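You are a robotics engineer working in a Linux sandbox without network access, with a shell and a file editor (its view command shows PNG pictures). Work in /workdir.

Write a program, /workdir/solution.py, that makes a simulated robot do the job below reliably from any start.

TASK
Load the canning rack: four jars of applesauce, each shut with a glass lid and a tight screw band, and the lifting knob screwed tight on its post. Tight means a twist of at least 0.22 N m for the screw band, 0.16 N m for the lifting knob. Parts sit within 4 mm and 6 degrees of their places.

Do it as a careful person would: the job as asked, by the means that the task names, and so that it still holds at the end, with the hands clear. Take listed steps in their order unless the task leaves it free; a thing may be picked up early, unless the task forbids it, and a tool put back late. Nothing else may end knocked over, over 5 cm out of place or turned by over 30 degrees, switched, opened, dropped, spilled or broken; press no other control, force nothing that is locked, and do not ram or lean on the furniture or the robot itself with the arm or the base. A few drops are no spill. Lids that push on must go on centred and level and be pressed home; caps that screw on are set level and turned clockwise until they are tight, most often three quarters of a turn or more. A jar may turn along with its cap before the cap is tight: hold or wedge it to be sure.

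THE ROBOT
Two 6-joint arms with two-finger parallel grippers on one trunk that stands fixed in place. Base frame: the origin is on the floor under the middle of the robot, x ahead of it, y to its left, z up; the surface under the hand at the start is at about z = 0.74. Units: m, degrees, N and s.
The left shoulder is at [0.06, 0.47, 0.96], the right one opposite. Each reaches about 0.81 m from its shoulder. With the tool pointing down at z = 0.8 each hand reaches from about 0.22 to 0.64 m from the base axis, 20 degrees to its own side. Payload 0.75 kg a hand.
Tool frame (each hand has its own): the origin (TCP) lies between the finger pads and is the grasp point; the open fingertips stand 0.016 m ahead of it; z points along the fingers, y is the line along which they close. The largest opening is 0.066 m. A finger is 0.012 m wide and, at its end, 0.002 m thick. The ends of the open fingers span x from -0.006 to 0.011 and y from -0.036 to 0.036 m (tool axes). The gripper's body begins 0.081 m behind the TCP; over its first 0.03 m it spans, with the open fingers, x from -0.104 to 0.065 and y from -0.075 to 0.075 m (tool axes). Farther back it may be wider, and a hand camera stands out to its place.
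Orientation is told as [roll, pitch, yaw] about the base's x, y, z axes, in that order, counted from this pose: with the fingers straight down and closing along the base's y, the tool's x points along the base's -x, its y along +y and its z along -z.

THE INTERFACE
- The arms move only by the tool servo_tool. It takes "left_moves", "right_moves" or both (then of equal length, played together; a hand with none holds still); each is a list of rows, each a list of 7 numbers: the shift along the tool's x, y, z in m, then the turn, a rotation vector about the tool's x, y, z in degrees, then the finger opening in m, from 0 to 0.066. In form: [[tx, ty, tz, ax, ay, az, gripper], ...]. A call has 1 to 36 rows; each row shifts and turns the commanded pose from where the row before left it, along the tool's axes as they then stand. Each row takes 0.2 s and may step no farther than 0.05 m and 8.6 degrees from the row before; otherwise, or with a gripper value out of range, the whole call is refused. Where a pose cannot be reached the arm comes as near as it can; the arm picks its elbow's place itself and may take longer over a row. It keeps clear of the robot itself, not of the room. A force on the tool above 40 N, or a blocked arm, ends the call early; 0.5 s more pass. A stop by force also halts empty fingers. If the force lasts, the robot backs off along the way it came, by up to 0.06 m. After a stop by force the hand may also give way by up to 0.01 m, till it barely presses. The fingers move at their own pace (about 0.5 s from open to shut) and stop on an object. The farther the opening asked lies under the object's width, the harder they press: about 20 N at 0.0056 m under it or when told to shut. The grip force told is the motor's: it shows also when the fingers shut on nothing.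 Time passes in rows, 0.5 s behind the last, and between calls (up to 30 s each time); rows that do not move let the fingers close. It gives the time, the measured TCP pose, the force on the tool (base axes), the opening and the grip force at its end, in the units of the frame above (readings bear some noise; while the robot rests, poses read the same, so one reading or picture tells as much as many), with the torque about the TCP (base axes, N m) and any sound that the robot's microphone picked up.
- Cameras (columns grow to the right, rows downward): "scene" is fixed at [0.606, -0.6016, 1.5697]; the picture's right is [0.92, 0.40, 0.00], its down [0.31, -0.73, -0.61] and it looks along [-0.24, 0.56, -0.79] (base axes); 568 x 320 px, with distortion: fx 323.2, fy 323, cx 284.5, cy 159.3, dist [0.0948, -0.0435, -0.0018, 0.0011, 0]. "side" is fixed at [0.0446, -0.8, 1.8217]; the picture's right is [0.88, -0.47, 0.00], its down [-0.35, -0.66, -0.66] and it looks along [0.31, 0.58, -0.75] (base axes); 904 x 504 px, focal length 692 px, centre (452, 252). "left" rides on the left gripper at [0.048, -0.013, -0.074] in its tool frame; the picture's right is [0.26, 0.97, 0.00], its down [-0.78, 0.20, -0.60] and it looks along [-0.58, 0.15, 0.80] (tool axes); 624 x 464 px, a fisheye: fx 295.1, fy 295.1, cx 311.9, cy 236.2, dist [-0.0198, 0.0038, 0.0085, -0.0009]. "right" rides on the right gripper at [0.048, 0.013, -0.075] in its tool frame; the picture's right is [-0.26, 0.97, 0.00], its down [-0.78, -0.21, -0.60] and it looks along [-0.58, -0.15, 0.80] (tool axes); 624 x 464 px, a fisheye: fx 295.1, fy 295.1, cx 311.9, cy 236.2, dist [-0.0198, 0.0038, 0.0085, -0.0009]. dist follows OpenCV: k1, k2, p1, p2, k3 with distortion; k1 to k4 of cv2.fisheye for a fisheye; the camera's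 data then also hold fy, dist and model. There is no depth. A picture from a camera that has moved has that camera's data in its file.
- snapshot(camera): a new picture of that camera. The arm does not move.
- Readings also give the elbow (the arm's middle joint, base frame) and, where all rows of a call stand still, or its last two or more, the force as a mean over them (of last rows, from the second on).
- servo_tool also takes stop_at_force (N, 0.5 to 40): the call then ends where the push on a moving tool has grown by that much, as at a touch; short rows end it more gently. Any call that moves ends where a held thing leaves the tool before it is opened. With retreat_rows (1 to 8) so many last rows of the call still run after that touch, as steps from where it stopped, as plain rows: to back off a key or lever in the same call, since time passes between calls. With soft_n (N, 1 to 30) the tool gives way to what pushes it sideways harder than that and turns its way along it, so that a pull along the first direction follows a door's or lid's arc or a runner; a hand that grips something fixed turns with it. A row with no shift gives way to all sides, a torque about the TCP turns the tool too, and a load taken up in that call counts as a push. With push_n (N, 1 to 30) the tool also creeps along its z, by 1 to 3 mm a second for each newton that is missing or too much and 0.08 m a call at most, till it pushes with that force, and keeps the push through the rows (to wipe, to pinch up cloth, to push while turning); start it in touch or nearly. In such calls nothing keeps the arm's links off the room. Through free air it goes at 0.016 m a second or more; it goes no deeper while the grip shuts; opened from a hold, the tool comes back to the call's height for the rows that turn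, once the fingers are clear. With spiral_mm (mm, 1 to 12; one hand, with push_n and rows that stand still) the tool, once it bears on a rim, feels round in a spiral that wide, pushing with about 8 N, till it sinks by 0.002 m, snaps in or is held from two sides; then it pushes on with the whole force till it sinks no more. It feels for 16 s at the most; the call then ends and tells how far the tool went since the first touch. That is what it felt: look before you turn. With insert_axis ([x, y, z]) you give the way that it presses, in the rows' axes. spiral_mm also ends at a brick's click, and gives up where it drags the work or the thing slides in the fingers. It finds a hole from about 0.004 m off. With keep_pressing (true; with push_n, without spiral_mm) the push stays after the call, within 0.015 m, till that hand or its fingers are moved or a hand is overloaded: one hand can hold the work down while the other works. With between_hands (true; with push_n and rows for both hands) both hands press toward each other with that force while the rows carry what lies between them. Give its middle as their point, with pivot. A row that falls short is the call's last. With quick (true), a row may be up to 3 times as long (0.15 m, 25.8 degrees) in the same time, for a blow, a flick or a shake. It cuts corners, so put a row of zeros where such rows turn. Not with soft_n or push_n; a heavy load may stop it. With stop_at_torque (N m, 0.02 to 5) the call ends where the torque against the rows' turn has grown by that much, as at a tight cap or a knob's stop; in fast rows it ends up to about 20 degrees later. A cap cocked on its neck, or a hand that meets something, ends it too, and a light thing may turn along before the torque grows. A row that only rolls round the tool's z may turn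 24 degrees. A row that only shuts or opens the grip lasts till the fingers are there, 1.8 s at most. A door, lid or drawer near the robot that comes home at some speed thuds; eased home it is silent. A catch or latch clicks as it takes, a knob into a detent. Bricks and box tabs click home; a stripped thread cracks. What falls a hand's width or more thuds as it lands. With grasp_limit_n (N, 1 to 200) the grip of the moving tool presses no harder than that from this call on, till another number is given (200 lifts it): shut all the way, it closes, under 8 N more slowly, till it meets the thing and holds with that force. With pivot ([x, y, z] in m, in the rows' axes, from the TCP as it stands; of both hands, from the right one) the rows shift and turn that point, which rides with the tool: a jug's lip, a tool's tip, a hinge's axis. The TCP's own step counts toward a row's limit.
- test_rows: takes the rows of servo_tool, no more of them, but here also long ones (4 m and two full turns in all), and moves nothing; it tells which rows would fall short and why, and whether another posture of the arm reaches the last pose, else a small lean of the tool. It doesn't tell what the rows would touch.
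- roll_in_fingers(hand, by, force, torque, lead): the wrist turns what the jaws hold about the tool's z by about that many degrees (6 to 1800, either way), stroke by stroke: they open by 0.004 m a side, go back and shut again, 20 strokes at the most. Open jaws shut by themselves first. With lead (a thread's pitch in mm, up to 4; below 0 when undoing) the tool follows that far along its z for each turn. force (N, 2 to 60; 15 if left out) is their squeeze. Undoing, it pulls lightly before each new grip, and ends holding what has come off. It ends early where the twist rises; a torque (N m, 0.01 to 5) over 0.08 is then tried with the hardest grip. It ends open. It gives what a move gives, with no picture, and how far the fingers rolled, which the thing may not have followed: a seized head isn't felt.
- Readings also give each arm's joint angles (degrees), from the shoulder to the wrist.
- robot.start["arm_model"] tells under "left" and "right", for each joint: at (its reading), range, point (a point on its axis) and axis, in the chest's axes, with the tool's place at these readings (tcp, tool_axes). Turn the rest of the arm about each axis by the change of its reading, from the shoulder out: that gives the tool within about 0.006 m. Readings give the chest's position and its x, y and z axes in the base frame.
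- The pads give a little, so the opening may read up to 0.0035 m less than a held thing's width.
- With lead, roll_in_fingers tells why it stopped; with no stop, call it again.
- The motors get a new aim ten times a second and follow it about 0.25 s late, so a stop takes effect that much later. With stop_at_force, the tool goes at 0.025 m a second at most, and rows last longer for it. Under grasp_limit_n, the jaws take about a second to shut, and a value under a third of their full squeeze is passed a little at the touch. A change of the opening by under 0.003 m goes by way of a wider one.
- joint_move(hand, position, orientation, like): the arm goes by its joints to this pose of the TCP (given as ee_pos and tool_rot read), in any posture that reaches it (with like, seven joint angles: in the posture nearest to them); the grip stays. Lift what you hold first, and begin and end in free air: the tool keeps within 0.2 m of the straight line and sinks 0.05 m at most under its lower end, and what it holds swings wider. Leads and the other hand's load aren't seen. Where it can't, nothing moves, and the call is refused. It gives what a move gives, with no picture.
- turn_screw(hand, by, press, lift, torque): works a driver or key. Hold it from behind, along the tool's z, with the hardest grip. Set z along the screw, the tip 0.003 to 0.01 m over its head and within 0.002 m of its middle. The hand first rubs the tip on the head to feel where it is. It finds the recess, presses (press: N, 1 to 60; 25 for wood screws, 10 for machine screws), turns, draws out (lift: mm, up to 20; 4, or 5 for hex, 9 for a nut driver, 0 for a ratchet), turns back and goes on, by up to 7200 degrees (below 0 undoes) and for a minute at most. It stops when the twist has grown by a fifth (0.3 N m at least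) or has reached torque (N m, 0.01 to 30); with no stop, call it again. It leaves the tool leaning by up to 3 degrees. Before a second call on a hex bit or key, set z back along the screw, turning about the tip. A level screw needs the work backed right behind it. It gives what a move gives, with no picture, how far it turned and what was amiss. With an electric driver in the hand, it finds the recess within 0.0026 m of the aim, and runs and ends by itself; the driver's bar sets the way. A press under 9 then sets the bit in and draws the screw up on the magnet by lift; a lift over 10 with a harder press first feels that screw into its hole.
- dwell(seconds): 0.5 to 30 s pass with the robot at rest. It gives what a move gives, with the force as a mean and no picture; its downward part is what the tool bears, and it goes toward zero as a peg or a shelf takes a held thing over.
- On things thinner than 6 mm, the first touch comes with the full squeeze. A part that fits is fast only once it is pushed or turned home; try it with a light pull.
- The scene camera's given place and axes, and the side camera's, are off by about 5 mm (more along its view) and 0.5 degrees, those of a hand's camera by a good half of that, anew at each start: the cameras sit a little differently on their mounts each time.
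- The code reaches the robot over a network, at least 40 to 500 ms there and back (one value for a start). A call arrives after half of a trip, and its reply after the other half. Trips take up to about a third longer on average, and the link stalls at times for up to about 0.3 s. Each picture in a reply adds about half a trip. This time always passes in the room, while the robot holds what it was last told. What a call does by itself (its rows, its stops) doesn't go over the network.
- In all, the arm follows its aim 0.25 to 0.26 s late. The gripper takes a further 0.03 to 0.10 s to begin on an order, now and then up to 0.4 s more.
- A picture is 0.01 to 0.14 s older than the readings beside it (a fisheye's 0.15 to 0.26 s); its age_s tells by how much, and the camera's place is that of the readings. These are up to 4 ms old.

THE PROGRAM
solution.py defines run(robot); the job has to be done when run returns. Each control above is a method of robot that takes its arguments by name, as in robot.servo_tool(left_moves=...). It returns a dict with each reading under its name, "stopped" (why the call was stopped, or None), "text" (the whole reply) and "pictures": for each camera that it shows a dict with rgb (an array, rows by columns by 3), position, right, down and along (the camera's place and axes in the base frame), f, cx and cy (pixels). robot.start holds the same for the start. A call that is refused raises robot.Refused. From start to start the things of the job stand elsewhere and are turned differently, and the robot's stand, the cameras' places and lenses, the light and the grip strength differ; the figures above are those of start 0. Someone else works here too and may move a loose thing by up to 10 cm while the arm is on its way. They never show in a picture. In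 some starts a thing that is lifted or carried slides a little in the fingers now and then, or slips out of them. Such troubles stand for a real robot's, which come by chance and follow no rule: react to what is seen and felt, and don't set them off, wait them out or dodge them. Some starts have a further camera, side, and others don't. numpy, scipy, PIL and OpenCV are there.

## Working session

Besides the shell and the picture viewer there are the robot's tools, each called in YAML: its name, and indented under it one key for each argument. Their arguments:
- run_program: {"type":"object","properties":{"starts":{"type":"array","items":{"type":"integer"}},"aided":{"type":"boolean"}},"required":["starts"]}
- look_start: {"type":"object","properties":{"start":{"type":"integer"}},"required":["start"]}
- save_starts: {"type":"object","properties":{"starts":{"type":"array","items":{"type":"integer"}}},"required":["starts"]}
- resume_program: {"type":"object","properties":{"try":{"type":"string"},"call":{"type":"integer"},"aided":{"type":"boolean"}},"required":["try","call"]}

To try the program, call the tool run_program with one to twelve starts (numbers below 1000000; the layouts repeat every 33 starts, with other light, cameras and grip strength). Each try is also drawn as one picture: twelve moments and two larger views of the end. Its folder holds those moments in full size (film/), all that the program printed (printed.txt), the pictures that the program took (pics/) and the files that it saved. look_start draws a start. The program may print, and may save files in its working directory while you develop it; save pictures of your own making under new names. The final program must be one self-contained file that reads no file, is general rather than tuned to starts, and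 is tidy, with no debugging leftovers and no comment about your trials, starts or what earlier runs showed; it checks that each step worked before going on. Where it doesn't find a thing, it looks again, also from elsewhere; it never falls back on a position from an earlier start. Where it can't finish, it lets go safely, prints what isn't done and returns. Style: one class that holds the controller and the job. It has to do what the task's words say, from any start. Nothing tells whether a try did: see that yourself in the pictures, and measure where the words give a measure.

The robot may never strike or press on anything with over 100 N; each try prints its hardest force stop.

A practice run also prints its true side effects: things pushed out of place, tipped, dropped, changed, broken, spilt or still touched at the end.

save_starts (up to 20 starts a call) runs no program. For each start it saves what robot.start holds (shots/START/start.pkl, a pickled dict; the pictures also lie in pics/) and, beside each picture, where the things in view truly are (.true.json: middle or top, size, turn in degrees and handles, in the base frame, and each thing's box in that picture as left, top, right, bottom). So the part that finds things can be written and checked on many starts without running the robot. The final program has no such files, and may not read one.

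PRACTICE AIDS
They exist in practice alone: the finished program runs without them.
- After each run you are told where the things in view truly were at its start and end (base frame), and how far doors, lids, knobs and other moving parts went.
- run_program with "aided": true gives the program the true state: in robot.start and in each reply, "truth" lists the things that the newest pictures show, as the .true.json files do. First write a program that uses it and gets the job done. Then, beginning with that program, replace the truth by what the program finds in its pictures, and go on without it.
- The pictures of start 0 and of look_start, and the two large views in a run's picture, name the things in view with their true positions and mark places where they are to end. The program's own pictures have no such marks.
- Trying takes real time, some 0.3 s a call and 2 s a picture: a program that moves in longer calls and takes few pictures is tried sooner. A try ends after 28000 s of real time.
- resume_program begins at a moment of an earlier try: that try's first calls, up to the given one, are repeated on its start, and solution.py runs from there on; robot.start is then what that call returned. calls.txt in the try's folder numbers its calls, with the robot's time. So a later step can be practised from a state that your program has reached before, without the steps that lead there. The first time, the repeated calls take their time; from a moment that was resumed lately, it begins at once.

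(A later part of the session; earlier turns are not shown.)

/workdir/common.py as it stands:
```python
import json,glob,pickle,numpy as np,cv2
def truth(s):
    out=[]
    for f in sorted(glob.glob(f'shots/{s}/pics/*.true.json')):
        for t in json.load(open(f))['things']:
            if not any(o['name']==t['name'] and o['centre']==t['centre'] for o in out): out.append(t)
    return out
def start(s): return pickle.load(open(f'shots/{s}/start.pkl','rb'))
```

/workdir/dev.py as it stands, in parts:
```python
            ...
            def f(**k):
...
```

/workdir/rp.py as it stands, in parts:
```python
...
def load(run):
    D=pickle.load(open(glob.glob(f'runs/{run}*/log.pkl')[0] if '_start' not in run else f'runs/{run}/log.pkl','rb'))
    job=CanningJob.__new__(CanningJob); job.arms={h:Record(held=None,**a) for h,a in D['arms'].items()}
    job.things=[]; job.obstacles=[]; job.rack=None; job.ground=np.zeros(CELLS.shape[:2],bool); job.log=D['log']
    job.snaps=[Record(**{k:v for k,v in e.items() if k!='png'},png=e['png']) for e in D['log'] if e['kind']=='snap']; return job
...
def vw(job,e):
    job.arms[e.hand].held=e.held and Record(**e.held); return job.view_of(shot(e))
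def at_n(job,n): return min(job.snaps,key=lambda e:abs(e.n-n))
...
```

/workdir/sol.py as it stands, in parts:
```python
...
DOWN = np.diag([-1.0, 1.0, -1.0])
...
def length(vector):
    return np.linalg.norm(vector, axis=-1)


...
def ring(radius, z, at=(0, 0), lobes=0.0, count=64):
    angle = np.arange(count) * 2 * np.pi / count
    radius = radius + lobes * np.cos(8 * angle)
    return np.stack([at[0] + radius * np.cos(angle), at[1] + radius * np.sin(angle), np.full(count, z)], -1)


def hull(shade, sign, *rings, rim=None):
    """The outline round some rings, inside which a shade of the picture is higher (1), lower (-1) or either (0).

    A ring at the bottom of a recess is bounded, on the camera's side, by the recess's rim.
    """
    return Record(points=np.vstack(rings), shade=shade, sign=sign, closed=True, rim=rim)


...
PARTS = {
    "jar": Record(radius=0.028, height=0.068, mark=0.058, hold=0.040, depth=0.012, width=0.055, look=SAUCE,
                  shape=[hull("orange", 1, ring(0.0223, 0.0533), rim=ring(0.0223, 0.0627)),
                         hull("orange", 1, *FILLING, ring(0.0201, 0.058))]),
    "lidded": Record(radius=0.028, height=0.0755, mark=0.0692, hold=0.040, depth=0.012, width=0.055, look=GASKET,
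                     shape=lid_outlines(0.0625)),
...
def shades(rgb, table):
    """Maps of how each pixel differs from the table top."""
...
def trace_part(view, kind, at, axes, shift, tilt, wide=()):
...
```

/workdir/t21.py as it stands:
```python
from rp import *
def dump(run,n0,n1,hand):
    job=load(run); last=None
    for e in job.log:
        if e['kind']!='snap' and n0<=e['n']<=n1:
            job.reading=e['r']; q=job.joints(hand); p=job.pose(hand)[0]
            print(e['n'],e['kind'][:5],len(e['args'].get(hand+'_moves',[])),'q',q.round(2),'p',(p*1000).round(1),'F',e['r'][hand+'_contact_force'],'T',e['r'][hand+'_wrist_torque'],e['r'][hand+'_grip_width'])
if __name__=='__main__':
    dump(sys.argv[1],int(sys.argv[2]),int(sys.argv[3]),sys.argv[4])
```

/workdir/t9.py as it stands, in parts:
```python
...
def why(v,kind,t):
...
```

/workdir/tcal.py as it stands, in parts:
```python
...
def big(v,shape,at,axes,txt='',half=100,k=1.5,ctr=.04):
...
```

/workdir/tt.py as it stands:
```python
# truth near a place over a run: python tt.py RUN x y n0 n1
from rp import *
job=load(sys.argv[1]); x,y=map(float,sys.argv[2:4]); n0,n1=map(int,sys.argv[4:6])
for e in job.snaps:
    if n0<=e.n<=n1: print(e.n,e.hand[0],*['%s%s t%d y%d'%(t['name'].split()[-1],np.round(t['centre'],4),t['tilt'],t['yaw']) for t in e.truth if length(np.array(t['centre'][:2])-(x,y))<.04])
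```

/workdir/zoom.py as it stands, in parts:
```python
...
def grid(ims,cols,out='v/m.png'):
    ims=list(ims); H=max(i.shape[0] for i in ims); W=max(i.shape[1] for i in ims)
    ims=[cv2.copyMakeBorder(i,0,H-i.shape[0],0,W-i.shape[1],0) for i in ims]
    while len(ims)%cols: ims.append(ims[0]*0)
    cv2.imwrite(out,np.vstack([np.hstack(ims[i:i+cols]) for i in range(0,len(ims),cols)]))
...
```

```bash
cd /workdir && sed -n 14,30p runs/028_start17/ev.txt | cut -c1-150; python tt.py 028_start17 .292 -.169 50 72 | cut -c1-200; python - <<'EOF'
from common import truth
import numpy as np
print(sorted([(t['tilt'],n) for n in range(33) for t in truth(n) if t['name']=='glass lid' and t['tilt']>1]))
EOF
grep -A45 "drag_rack" runs/028_start23/ev.txt | grep -v "roll r* *l 4 " | cut -c1-140 | head -75; grep -B1 -A8 "PLAN.*shut" runs/028_start23/ev.txt | grep "lower\|inhand\|PLAN\|rack" | cut -c1-130
```

```text
  57   134  carry_out PLAN right lid[ 0.291 -0.167  0.743]->jar [ 0.284 -0.047  0.803] t0 y-10/0 c0.1
  64   148   seen lid[ 0.29  -0.174  0.743] lean3.8 err[-1.6 -4.5 -3.1] tilt24
  66   154   settle r [0.1 0.2 0.5]
  69   158   lower r [1.6 3.1 4. ] F [-2.4, -3.5, 12.0]
  70   160   grip r 0.0441 18.5
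  72   164   inhand lid [ 8.7  0.  22.1] lean0.7 err[ -8.2 -12.2  -4.9] tilt32
  72   164   seen jar[ 0.285 -0.05   0.74 ] lean0.5 err[-0.3 -2.  -0.1] tilt0
  75   172   settle r [0.3 0.4 1.5]
  77   177   lower r [1.1 2.7 3.2] F [1.5, 1.4, 2.9]
  81   183   seen lidded[ 0.284 -0.045  0.74 ] lean11.6 err[3.3 3.4 0.5] tilt0
  81   183  carry_out PLAN right band[0.306 0.032 0.74 ]->lidded [ 0.284 -0.045  0.803] t0 y0/0 c0.1
  84   188   seen band[0.306 0.032 0.74 ] lean0.4 err[-1.4 -1.8  1. ] tilt0
  88   198   settle r [ 0.5 -0.5 -1.4]
  90   201   lower r [ 0.1 -1.1 -1.6] F [-0.3, -1.9, 0.1]
  91   203   grip r 0.0545 32.3
  93   206   inhand band [ 3.  -0.7 17. ] lean2.2 err[-1.6 -3.2  0.3] tilt0
  93   206   seen lidded[ 0.284 -0.045  0.74 ] lean3.5 err[3.4 3.4 0.2] tilt0
57 l lid[ 0.292 -0.169  0.753] t24 y-45
62 r lid[ 0.292 -0.169  0.753] t24 y-45
64 r lid[ 0.292 -0.169  0.753] t24 y-45
67 r lid[ 0.292 -0.169  0.753] t24 y-45
72 r
[(5, 5), (15, 32), (16, 2), (17, 3), (18, 15), (20, 8), (21, 9), (21, 11), (21, 31), (22, 15), (23, 7), (24, 8), (24, 9), (24, 17), (26, 19), (27, 0)]
 561  1266  drag_rack [0.4524 0.0776 0.74  ]
 563  1268   rack True [0.5132 0.0233 0.74  ] -15.8 err[-0.8  0.3  0.5] tilt0
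 567  1278   settle l [ 0.2 -0.2 -0.4]
 569  1282   lower l [ 1.1 -0.1  4.5] F [0.5, -0.3, -1.2]
 570  1284   grip l 0.0096 33.3
 575  1294   rack True [0.4557 0.0772 0.74  ] -15.9 err[-0.3  0.2  0.5] tilt0
 575  1294  carry_out PLAN left knob[0.318 0.083 0.74 ]->rack [0.456 0.077 0.851] t0 y30/0 c0.5
 577  1296   rack True [0.4552 0.0771 0.74  ] -15.9 err[-0.8  0.1  0.5] tilt0
 580  1301   seen knob[0.318 0.086 0.74 ] lean0.2 err[-1.4  0.1  0.5] tilt0
 587  1319   settle l [0.2 0.2 0.1]
 589  1322   lower l [ 0.1 -0.3  0.9] F [-2.6, 1.8, -0.8]
 590  1324   grip l 0.0339 33.0
 592  1328   inhand knob [ 0.6  0.4 32.5] lean9.4 err[-3.3  1.6  1.1] tilt9
 592  1328   rack True [0.4552 0.0776 0.74  ] -15.9 err[-0.8  0.6  0.5] tilt0
 597  1340   settle l [-0.4 -0.4  1.4]
 599  1345   lower l [ 2.2 -2.6  6.6] F [1.5, -2.7, 8.3]
 602  1349   inhand knob [ 1.5 -0.3 31.7] lean10.9 err[-3.2  1.   1.8] tilt0
 602  1349   rack True [0.4551 0.0776 0.74  ] -16.0 err[-0.9  0.6  0.5] tilt0
 606  1360   settle l [-0.1  0.3 -1.8]
 608  1364   lower l [-0.5 -0.1  3.7] F [-8.3, 7.0, 1.6]
 610  1367  screw_knob left
 612  1370   rack True [0.4553 0.077  0.74  ] -16.0 err[-0.7 -0.   0.5] tilt0
 615  1376   settle l [-0.2  0.4  0.3]
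 617  1381   lower l [ 0.8  0.  -0.7] F [-4.4, 4.0, -2.0]
 618  1382   grip l 0.0341 32.8
 619  1387   roll l 319 q6 159 T -0.02 z0.8810 F [-2.6, 2.1, -0.8] 0.0341 False
 623  1395   grip l 0.0339 32.8
 624  1399   roll l 319 q6 159 T 0.04 z0.8807 F [-3.3, 2.4, -0.2] 0.0339 False
 628  1408   grip l 0.034 33.4
 629  1413   roll l 319 q6 159 T 0.04 z0.8807 F [-3.7, 2.5, -1.1] 0.034 False
 633  1421   grip l 0.0341 32.5
 634  1425   roll l 319 q6 159 T 0.06 z0.8800 F [-1.7, 0.9, -0.6] 0.0341 False
 638  1434   grip l 0.0343 32.4
 639  1439   roll l 319 q6 159 T 0.04 z0.8799 F [-1.2, 1.8, -0.8] 0.0339 False
 643  1447   grip l 0.0337 32.9
 644  1452   roll l 319 q6 159 T 0.01 z0.8801 F [-3.5, 2.9, 0.0] 0.0342 False
 648  1460   grip l 0.0341 32.8
 649  1465   roll l 319 q6 159 T 0.05 z0.8791 F [-6.0, 5.8, -1.0] 0.0341 False
 653  1473   grip l 0.0342 33.0
 654  1479   STOP stopped in row 17 (left hand): the torque grew by the amount asked; the commanded pose is now the measured one
 654  1479   roll l 319 q6 83 T -0.18 z0.8797 F [1.2, -0.2, 2.0] 0.0339 True
 663  1493  END []
 132   300   lower r [-1.  -2.6 -2.2] F [-2.3, -2.8, -0.7]
 137   311  carry_out PLAN right shut[ 0.349 -0.062  0.74 ]->rack [ 0.544 -0.035  0.745] t20 y0/20 c-99.3
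 139   314   rack True [0.514  0.0237 0.74  ] -16.3 err[-0.   0.7  0.5] tilt0
 147   330   lower r [ 0.3 -0.6  0.7] F [0.4, 0.4, 0.0]
 150   336   inhand shut [28.  -0.3 73.8] lean0.5 err[ 0.2  2.3 -4.7] tilt2
 150   336   rack True [0.5134 0.0237 0.74  ] -16.9 err[-0.6  0.7  0.5] tilt0
 262   588   lower r [-0.2 -1.7 -0.4] F [0.2, -0.7, 1.1]
 267   599  carry_out PLAN left shut[ 0.34  -0.075  0.74 ]->rack [0.572 0.055 0.745] t35 y10/-50 c-97.0
 271   608   rack True [0.5137 0.0229 0.74  ] -16.2 err[-0.3 -0.1  0.5] tilt0
 280   624   lower l [ 0.1 -0.6  0.2] F [1.6, -3.0, -0.7]
 283   633   inhand shut [46.4  0.3 63.8] lean2.7 err[-1.1 -1.8 -3.4] tilt0
 283   633   rack True [0.5122 0.022  0.74  ] -15.8 err[-1.8 -1.   0.5] tilt0
 388   868   lower r [-0.7 -2.2 -0.5] F [-0.5, -1.3, 1.2]
 393   879  carry_out PLAN right shut[ 0.341 -0.024  0.74 ]->rack [ 0.454 -0.01   0.745] t5 y10/0 c-95.5
 395   882   rack True [0.5142 0.0249 0.74  ] -15.7 err[0.2 1.9 0.5] tilt0
 403   897   lower r [-0.7 -0.5 -0.4] F [-0.9, -0.9, -0.4]
 406   903   inhand shut [ 7.3 -1.3 76.9] lean10.1 err[-0.   1.7 -3.8] tilt12
 406   903   rack True [0.5141 0.0243 0.74  ] -15.8 err[0.1 1.3 0.5] tilt0
 537  1216  carry_out PLAN left shut[ 0.337 -0.026  0.74 ]->rack [0.482 0.082 0.745] t0 y0/0 c-91.6
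 541  1225   rack True [0.5135 0.0234 0.74  ] -16.1 err[-0.5  0.4  0.5] tilt0
 548  1238   lower l [-0.8  0.9 -1.7] F [2.2, -3.1, 0.2]
 551  1244   inhand shut [-1.8  0.6 74.9] lean7.8 err[-0.2 -0.5 -3.2] tilt9
 551  1244   rack True [0.5131 0.0235 0.74  ] -15.9 err[-0.9  0.5  0.5] tilt0
```

```bash
cd /workdir && python tt.py 028_start23 .456 .077 590 615 | cut -c1-250; python tt.py 028_start23 .48 .055 590 603 | grep -o "^[0-9]* \|knob.*" ; python t21.py 028_start23 589 609 left | cut -c1-150;  python rp.py 028_start23:586,592,602,612,150,283,406,551
```

```text
592 l rack[0.456 0.077 0.798] t0 y-106 knob[0.478 0.058 0.941] t9 y9
602 l rack[0.456 0.077 0.798] t0 y-106 knob[0.478 0.058 0.941] t0 y9
612 l rack[0.456 0.077 0.798] t0 y-106 knob[0.456 0.077 0.868] t0 y9
592 
knob[0.478 0.058 0.941] t9 y9
602 
knob[0.478 0.058 0.941] t0 y9
589 servo 10 q [-56.08  48.61  80.65  -0.46  50.56 -26.59] p [316.7  86.2 773.5] F [-2.6, 1.8, -0.8] T [-0.18, -0.06, -0.01] 0.0528
590 servo 2 q [-56.07  48.63  80.58  -0.64  50.65 -26.37] p [316.4  85.9 773.6] F [-0.7, 0.9, 0.1] T [0.0, 0.0, 0.02] 0.0339
591 servo 17 q [-44.47  55.84  29.89  -0.76  85.51   3.65] p [473.8  60.5 957.3] F [-0.9, 0.6, -1.4] T [-0.14, -0.07, -0.03] 0.0339
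593 servo 7 q [-44.64  57.42  36.37  -0.59  86.45   3.6 ] p [454.2  78.2 905.7] F [3.7, -3.6, -0.6] T [0.12, 0.08, 0.02] 0.0339
594 servo 9 q [-44.67  57.76  37.63  -0.39  84.83   3.46] p [454.7  78.2 895.8] F [-4.8, 4.9, -2.2] T [-0.07, -0.1, 0.05] 0.0339
595 servo 9 q [-44.72  57.54  38.02  -0.61  84.27   3.45] p [454.3  76.9 895.9] F [-6.7, 7.8, -2.2] T [-0.12, -0.15, 0.01] 0.0339
596 servo 9 q [-44.54  58.42  37.45  -1.    84.3    3.56] p [455.4  76.3 890.4] F [3.2, -3.8, 0.3] T [0.09, 0.14, 0.03] 0.0339
597 servo 9 q [-44.71  57.64  37.64  -0.62  84.45   3.55] p [454.9  76.4 896.9] F [-0.1, -0.6, -0.9] T [0.14, 0.11, -0.01] 0.0339
598 servo 8 q [-44.61  57.75  38.81  -0.98  82.3    3.72] p [456.6  74.3 889.8] F [-2.8, 1.4, 1.8] T [-0.18, -0.16, 0.03] 0.0339
599 servo 7 q [-44.65  57.76  38.93  -0.69  81.95   3.74] p [457.5  74.2 889.1] F [1.5, -2.7, 8.3] T [0.05, 0.15, 0.01] 0.0339
600 servo 6 q [-44.65  57.72  37.46  -0.53  84.46   3.71] p [456.   76.6 897.1] F [3.2, -2.6, 0.3] T [0.15, 0.13, 0.04] 0.0339
601 servo 8 q [-44.48  55.92  29.75  -0.68  85.15   3.63] p [475.   59.5 957.4] F [9.8, -9.1, 2.6] T [0.13, 0.13, 0.02] 0.0339
603 servo 8 q [-44.47  58.14  35.27  -0.7   86.65   3.87] p [457.1  77.1 904.5] F [5.8, -6.5, 0.5] T [0.11, 0.15, 0.02] 0.0339
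604 servo 9 q [-44.56  58.27  36.85  -0.62  84.62   3.8 ] p [457.2  76.1 894.9] F [-0.5, 2.5, -0.8] T [-0.04, -0.04, 0.04] 0.0339
605 servo 9 q [-44.58  57.85  37.63  -0.6   84.57   3.68] p [455.4  77.7 895. ] F [-6.9, 5.9, -2.7] T [-0.15, -0.12, -0.01] 0.0339
606 servo 9 q [-44.59  58.12  37.52  -0.51  84.3    3.66] p [456.3  77.1 892.9] F [-5.0, 3.5, -2.7] T [-0.15, -0.13, 0.0] 0.0339
607 servo 7 q [-44.54  58.12  38.95  -0.83  82.59   3.77] p [456.   76.6 885.5] F [5.7, -5.2, 7.2] T [0.07, 0.1, -0.01] 0.0339
608 servo 7 q [-44.5   57.78  39.6   -0.95  81.98   3.84] p [455.9  76.7 885.4] F [-8.3, 7.0, 1.6] T [-0.13, -0.12, -0.03] 0.0339
609 servo 2 q [-44.45  57.88  39.35  -0.75  82.12   3.85] p [457.   77.2 885.7] F [-7.9, 7.1, -1.4] T [0.09, 0.04, 0.02] 0.0521
```

View /workdir/v/m.png

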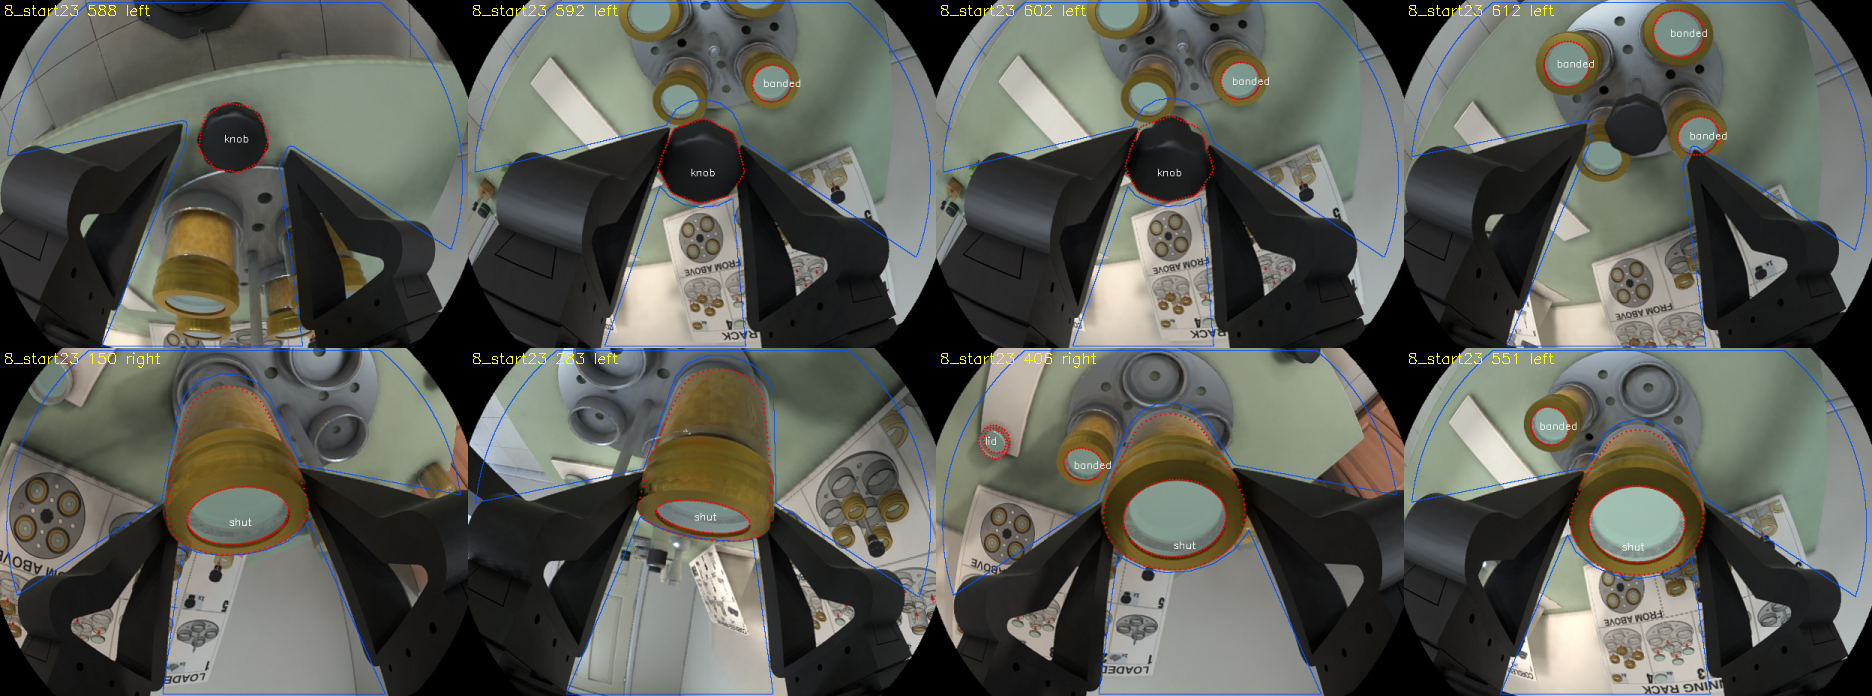

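```bash
cd /workdir && cat t9.py | head -30; cat tcal.py | head -40; python - <<'EOF'
from rp import *
for run in ('028_start0','028_start5','028_start17','028_start23','026_start17','026_start23'):
    job=load(run); seen=[]
    last={}
    for e in job.snaps:
        for t in e.truth:
            k=t['name'],t.get('id')
            if t['name'] in('canning rack','lifting knob','motor unit','gear head','lid board','mashing paddle'):
                if k in last and length(np.array(t['centre'])-last[k][1])>.01 and t['centre'][2]<.81: print(run,k[0],last[k],e.n,t['centre'])
                last[k]=e.n,t['centre']
print(job.snaps[0].truth[0])
EOF
```

```text
from rp import *
def why(v,kind,t):
    part=PARTS[kind]; at=np.array(t['centre'])-Z*(.034 if kind in JARS else part.height/2)
    ang=lean_of(v.eye-at-Z*part.mark); vis=(sample(v.clear,project(v,ring(.022,part.mark)+at))>.99).mean()
    if ang>60 or vis<.8: return
    names={n for n,*_ in part.look.rings}; L=dict(zip(names,from_above(v,part.mark+.003,*(v.shades[n] for n in names))))
    m=sum(w*ring_mean(L[n],i,o) for n,i,o,w in part.look.rings); mm=m[disc(at,.012)].max()
    f=trace_part(v,kind,at,np.eye(3),(.005,.005,.0005),1)
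    C=[(sh,np.percentile(shade_round(v,sh,f.at+ring(r,part.mark)),[25,75]).round(2)) for sh,r,*_ in part.look.circles]
    ar=shade_round(v,'bare',ring(.052,TABLE,f.at))
    return 'ang%d rng%.2f match%.2f score%.2f seen%.2f like%d around%.2f'%(ang,length(v.eye-at),mm,f.score,f.seen,looks_like(v,kind,f),ar.mean()),C
if __name__=='__main__':
  for r in('024_start0','024_start1','024_start2'):
    job=load(r); n=0
    for e in job.snaps:
        v=vw(job,e); D=detect(v,0)
        for t in e.truth:
            for k in('jar','lid','band','knob'):
              if t['name']==NM[k] and not any(length((d.at-t['centre'])[:2])<.015 for d in D):
                w=why(v,k,t)
                if w and n<14: print(r[-1],e.n,k,w[0],*(['%s%s'%c for c in w[1]] if 'like0' in w[0] else [])); n+=1
from tv import *
def calshape(items,mk,th,sh=(.001,.001,.0003),tl=.3,rounds=4,tsig=.002,show=True):
    th=np.array(th,float); th0=th.copy()
    for rd in range(rounds):
        S=mk(th); H=np.eye(len(th))/tsig**2; g=-(th-th0)/tsig**2; fits=[]
        dS=[mk(th+2e-4*e) for e in np.eye(len(th))]
        for v,at,ax in items:
            f=trace([v],S,at,ax,sh,tl,pivot=.03,reaches=(6,4,3,3)); fits.append(f)
            A=[];B=[];r=[];w=[]
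            for m,o in enumerate(S):
                P,sl,off,st,seen=find_edges(v,o,f.at,f.axes,3)
                W=o.points@f.axes.T+f.at; k=length(P[:,None]-W).argsort(1)[:,:2]
                dd=length(P[:,None]-W[k]); ww=dd[:,::-1]/(dd.sum(1)[:,None]+1e-12)
                B.append(np.stack([((((d[m].points-o.points)@f.axes.T/2e-4)[k]*ww[...,None]).sum(1)*sl).sum(1) for d in dS],1))
                A.append(np.hstack([sl,np.cross(P-f.at,sl)[:,:2]])); r.append(off); w.append(st/(1+(off/1.5)**2)**2)
            A,B,r,w=map(np.concatenate,(A,B,r,w)); sg=np.r_[np.broadcast_to(sh,3),np.radians([tl,tl])]; x=np.r_[f.at-at,0,0]
            Hi=np.linalg.inv(A.T@(A*w[:,None])+np.diag(sg**-2.)); Hab=A.T@(B*w[:,None]); ga=A.T@(w*r)-x/sg**2
            H+=B.T@(B*w[:,None])-Hab.T@Hi@Hab; g+=B.T@(w*r)-Hab.T@Hi@ga
        th=th+np.linalg.solve(H,g)
    if show: print(np.round(th*1000,2),'score',np.percentile([f.score for f in fits],[0,10,50]),'xy',np.percentile([length((f.at-i[1])[:2])*1000 for f,i in zip(fits,items)],[50,90,100]))
    return th,fits
def big(v,shape,at,axes,txt='',half=100,k=1.5,ctr=.04):
    u,w=project(v,at+axes[:,2]*ctr).astype(int); im=cv2.copyMakeBorder(cv2.cvtColor(np.asarray(v.rgb),4),400,400,400,400,0)
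    im=cv2.resize(im[w+400-half:w+400+half,u+400-half:u+400+half],None,fx=k,fy=k,interpolation=cv2.INTER_CUBIC)
    for o in shape:
        P,sl,off,st,seen=find_edges(v,o,at,axes,3)
        for p,f,s,e in zip(project(v,P),off,st,seen):
            cv2.circle(im,(int((p[0]-u+half+.5)*k),int((p[1]-w+half+.5)*k)),1,(255,0,0) if not e else (0,255,0) if s>.5 and abs(f)<1.4 else (0,0,255),-1)
    cv2.putText(im,txt,(2,12),0,.45,(0,255,255)); return im
028_start5 canning rack (41, [0.475, 0.066, 0.798]) 48 [0.552, 0.114, 0.798]
028_start23 canning rack (563, [0.514, 0.023, 0.798]) 575 [0.456, 0.077, 0.798]
{'name': 'canning rack', 'centre': [0.514, 0.023, 0.798], 'size': [0.208, 0.208, 0.117], 'yaw': -106.0, 'tilt': 0, 'foot_top_z': [0.74, 0.857]}
```

```bash
cd /workdir && sed -i 's/mm=m\[disc(at,.012)\].max()/mm=m[discs([(*at[:2],.012)])].max()/' t9.py && cat > t22.py <<'EOF'
from rp import *
from t9 import why
import tcal
job=load('028_start5'); ims=[]
for n in(76,78):
    e=at_n(job,n); v=vw(job,e); t=min([t for t in e.truth if 'jar' in t['name']],key=lambda t:length(np.array(t['centre'][:2])-(.288,.014)))
    print(why(v,'jar',t)); f=trace_part(v,'jar',np.array(t['centre'])-Z*.034,np.eye(3),(.005,.005,.0005),1); ims.append(tcal.big(v,PARTS['jar'].shape,f.at,f.axes,k=2.5,half=70,ctr=.058))
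    ims.append(cv2.resize(cv2.cvtColor((v.shades['orange'][:140,220:360]*255).astype(np.uint8),8),(350,350)))
job=load('028_start23')
for n in(592,602):
    e=at_n(job,n); v=vw(job,e); t=[t for t in e.truth if 'knob' in t['name']][0]; ax=np.eye(3) if t['tilt']==0 else v.tool[1]@DOWN
    h=job.arms[e.hand].held
    ims.append(tcal.big(v,[hull('dark',1,ring(.011,0),ring(.011,.02))],v.tool[0]+v.tool[1]@h.at if 0 else np.array(t['centre'])-ax[:,2]*.0173+[-.0008,.0005,.0005],ax,k=1.75,half=100,ctr=.02))
grid(ims,6)
EOF
python t22.py
```

```text
('ang5 rng0.23 match0.73 score0.45 seen1.00 like0 around0.98', [('orange', array([1., 1.])), ('orange', array([1., 1.])), ('sauce', array([0.76, 0.94]))])
('ang5 rng0.25 match0.73 score0.44 seen1.00 like0 around0.97', [('orange', array([1., 1.])), ('orange', array([1., 1.])), ('sauce', array([0.75, 0.94]))])
```

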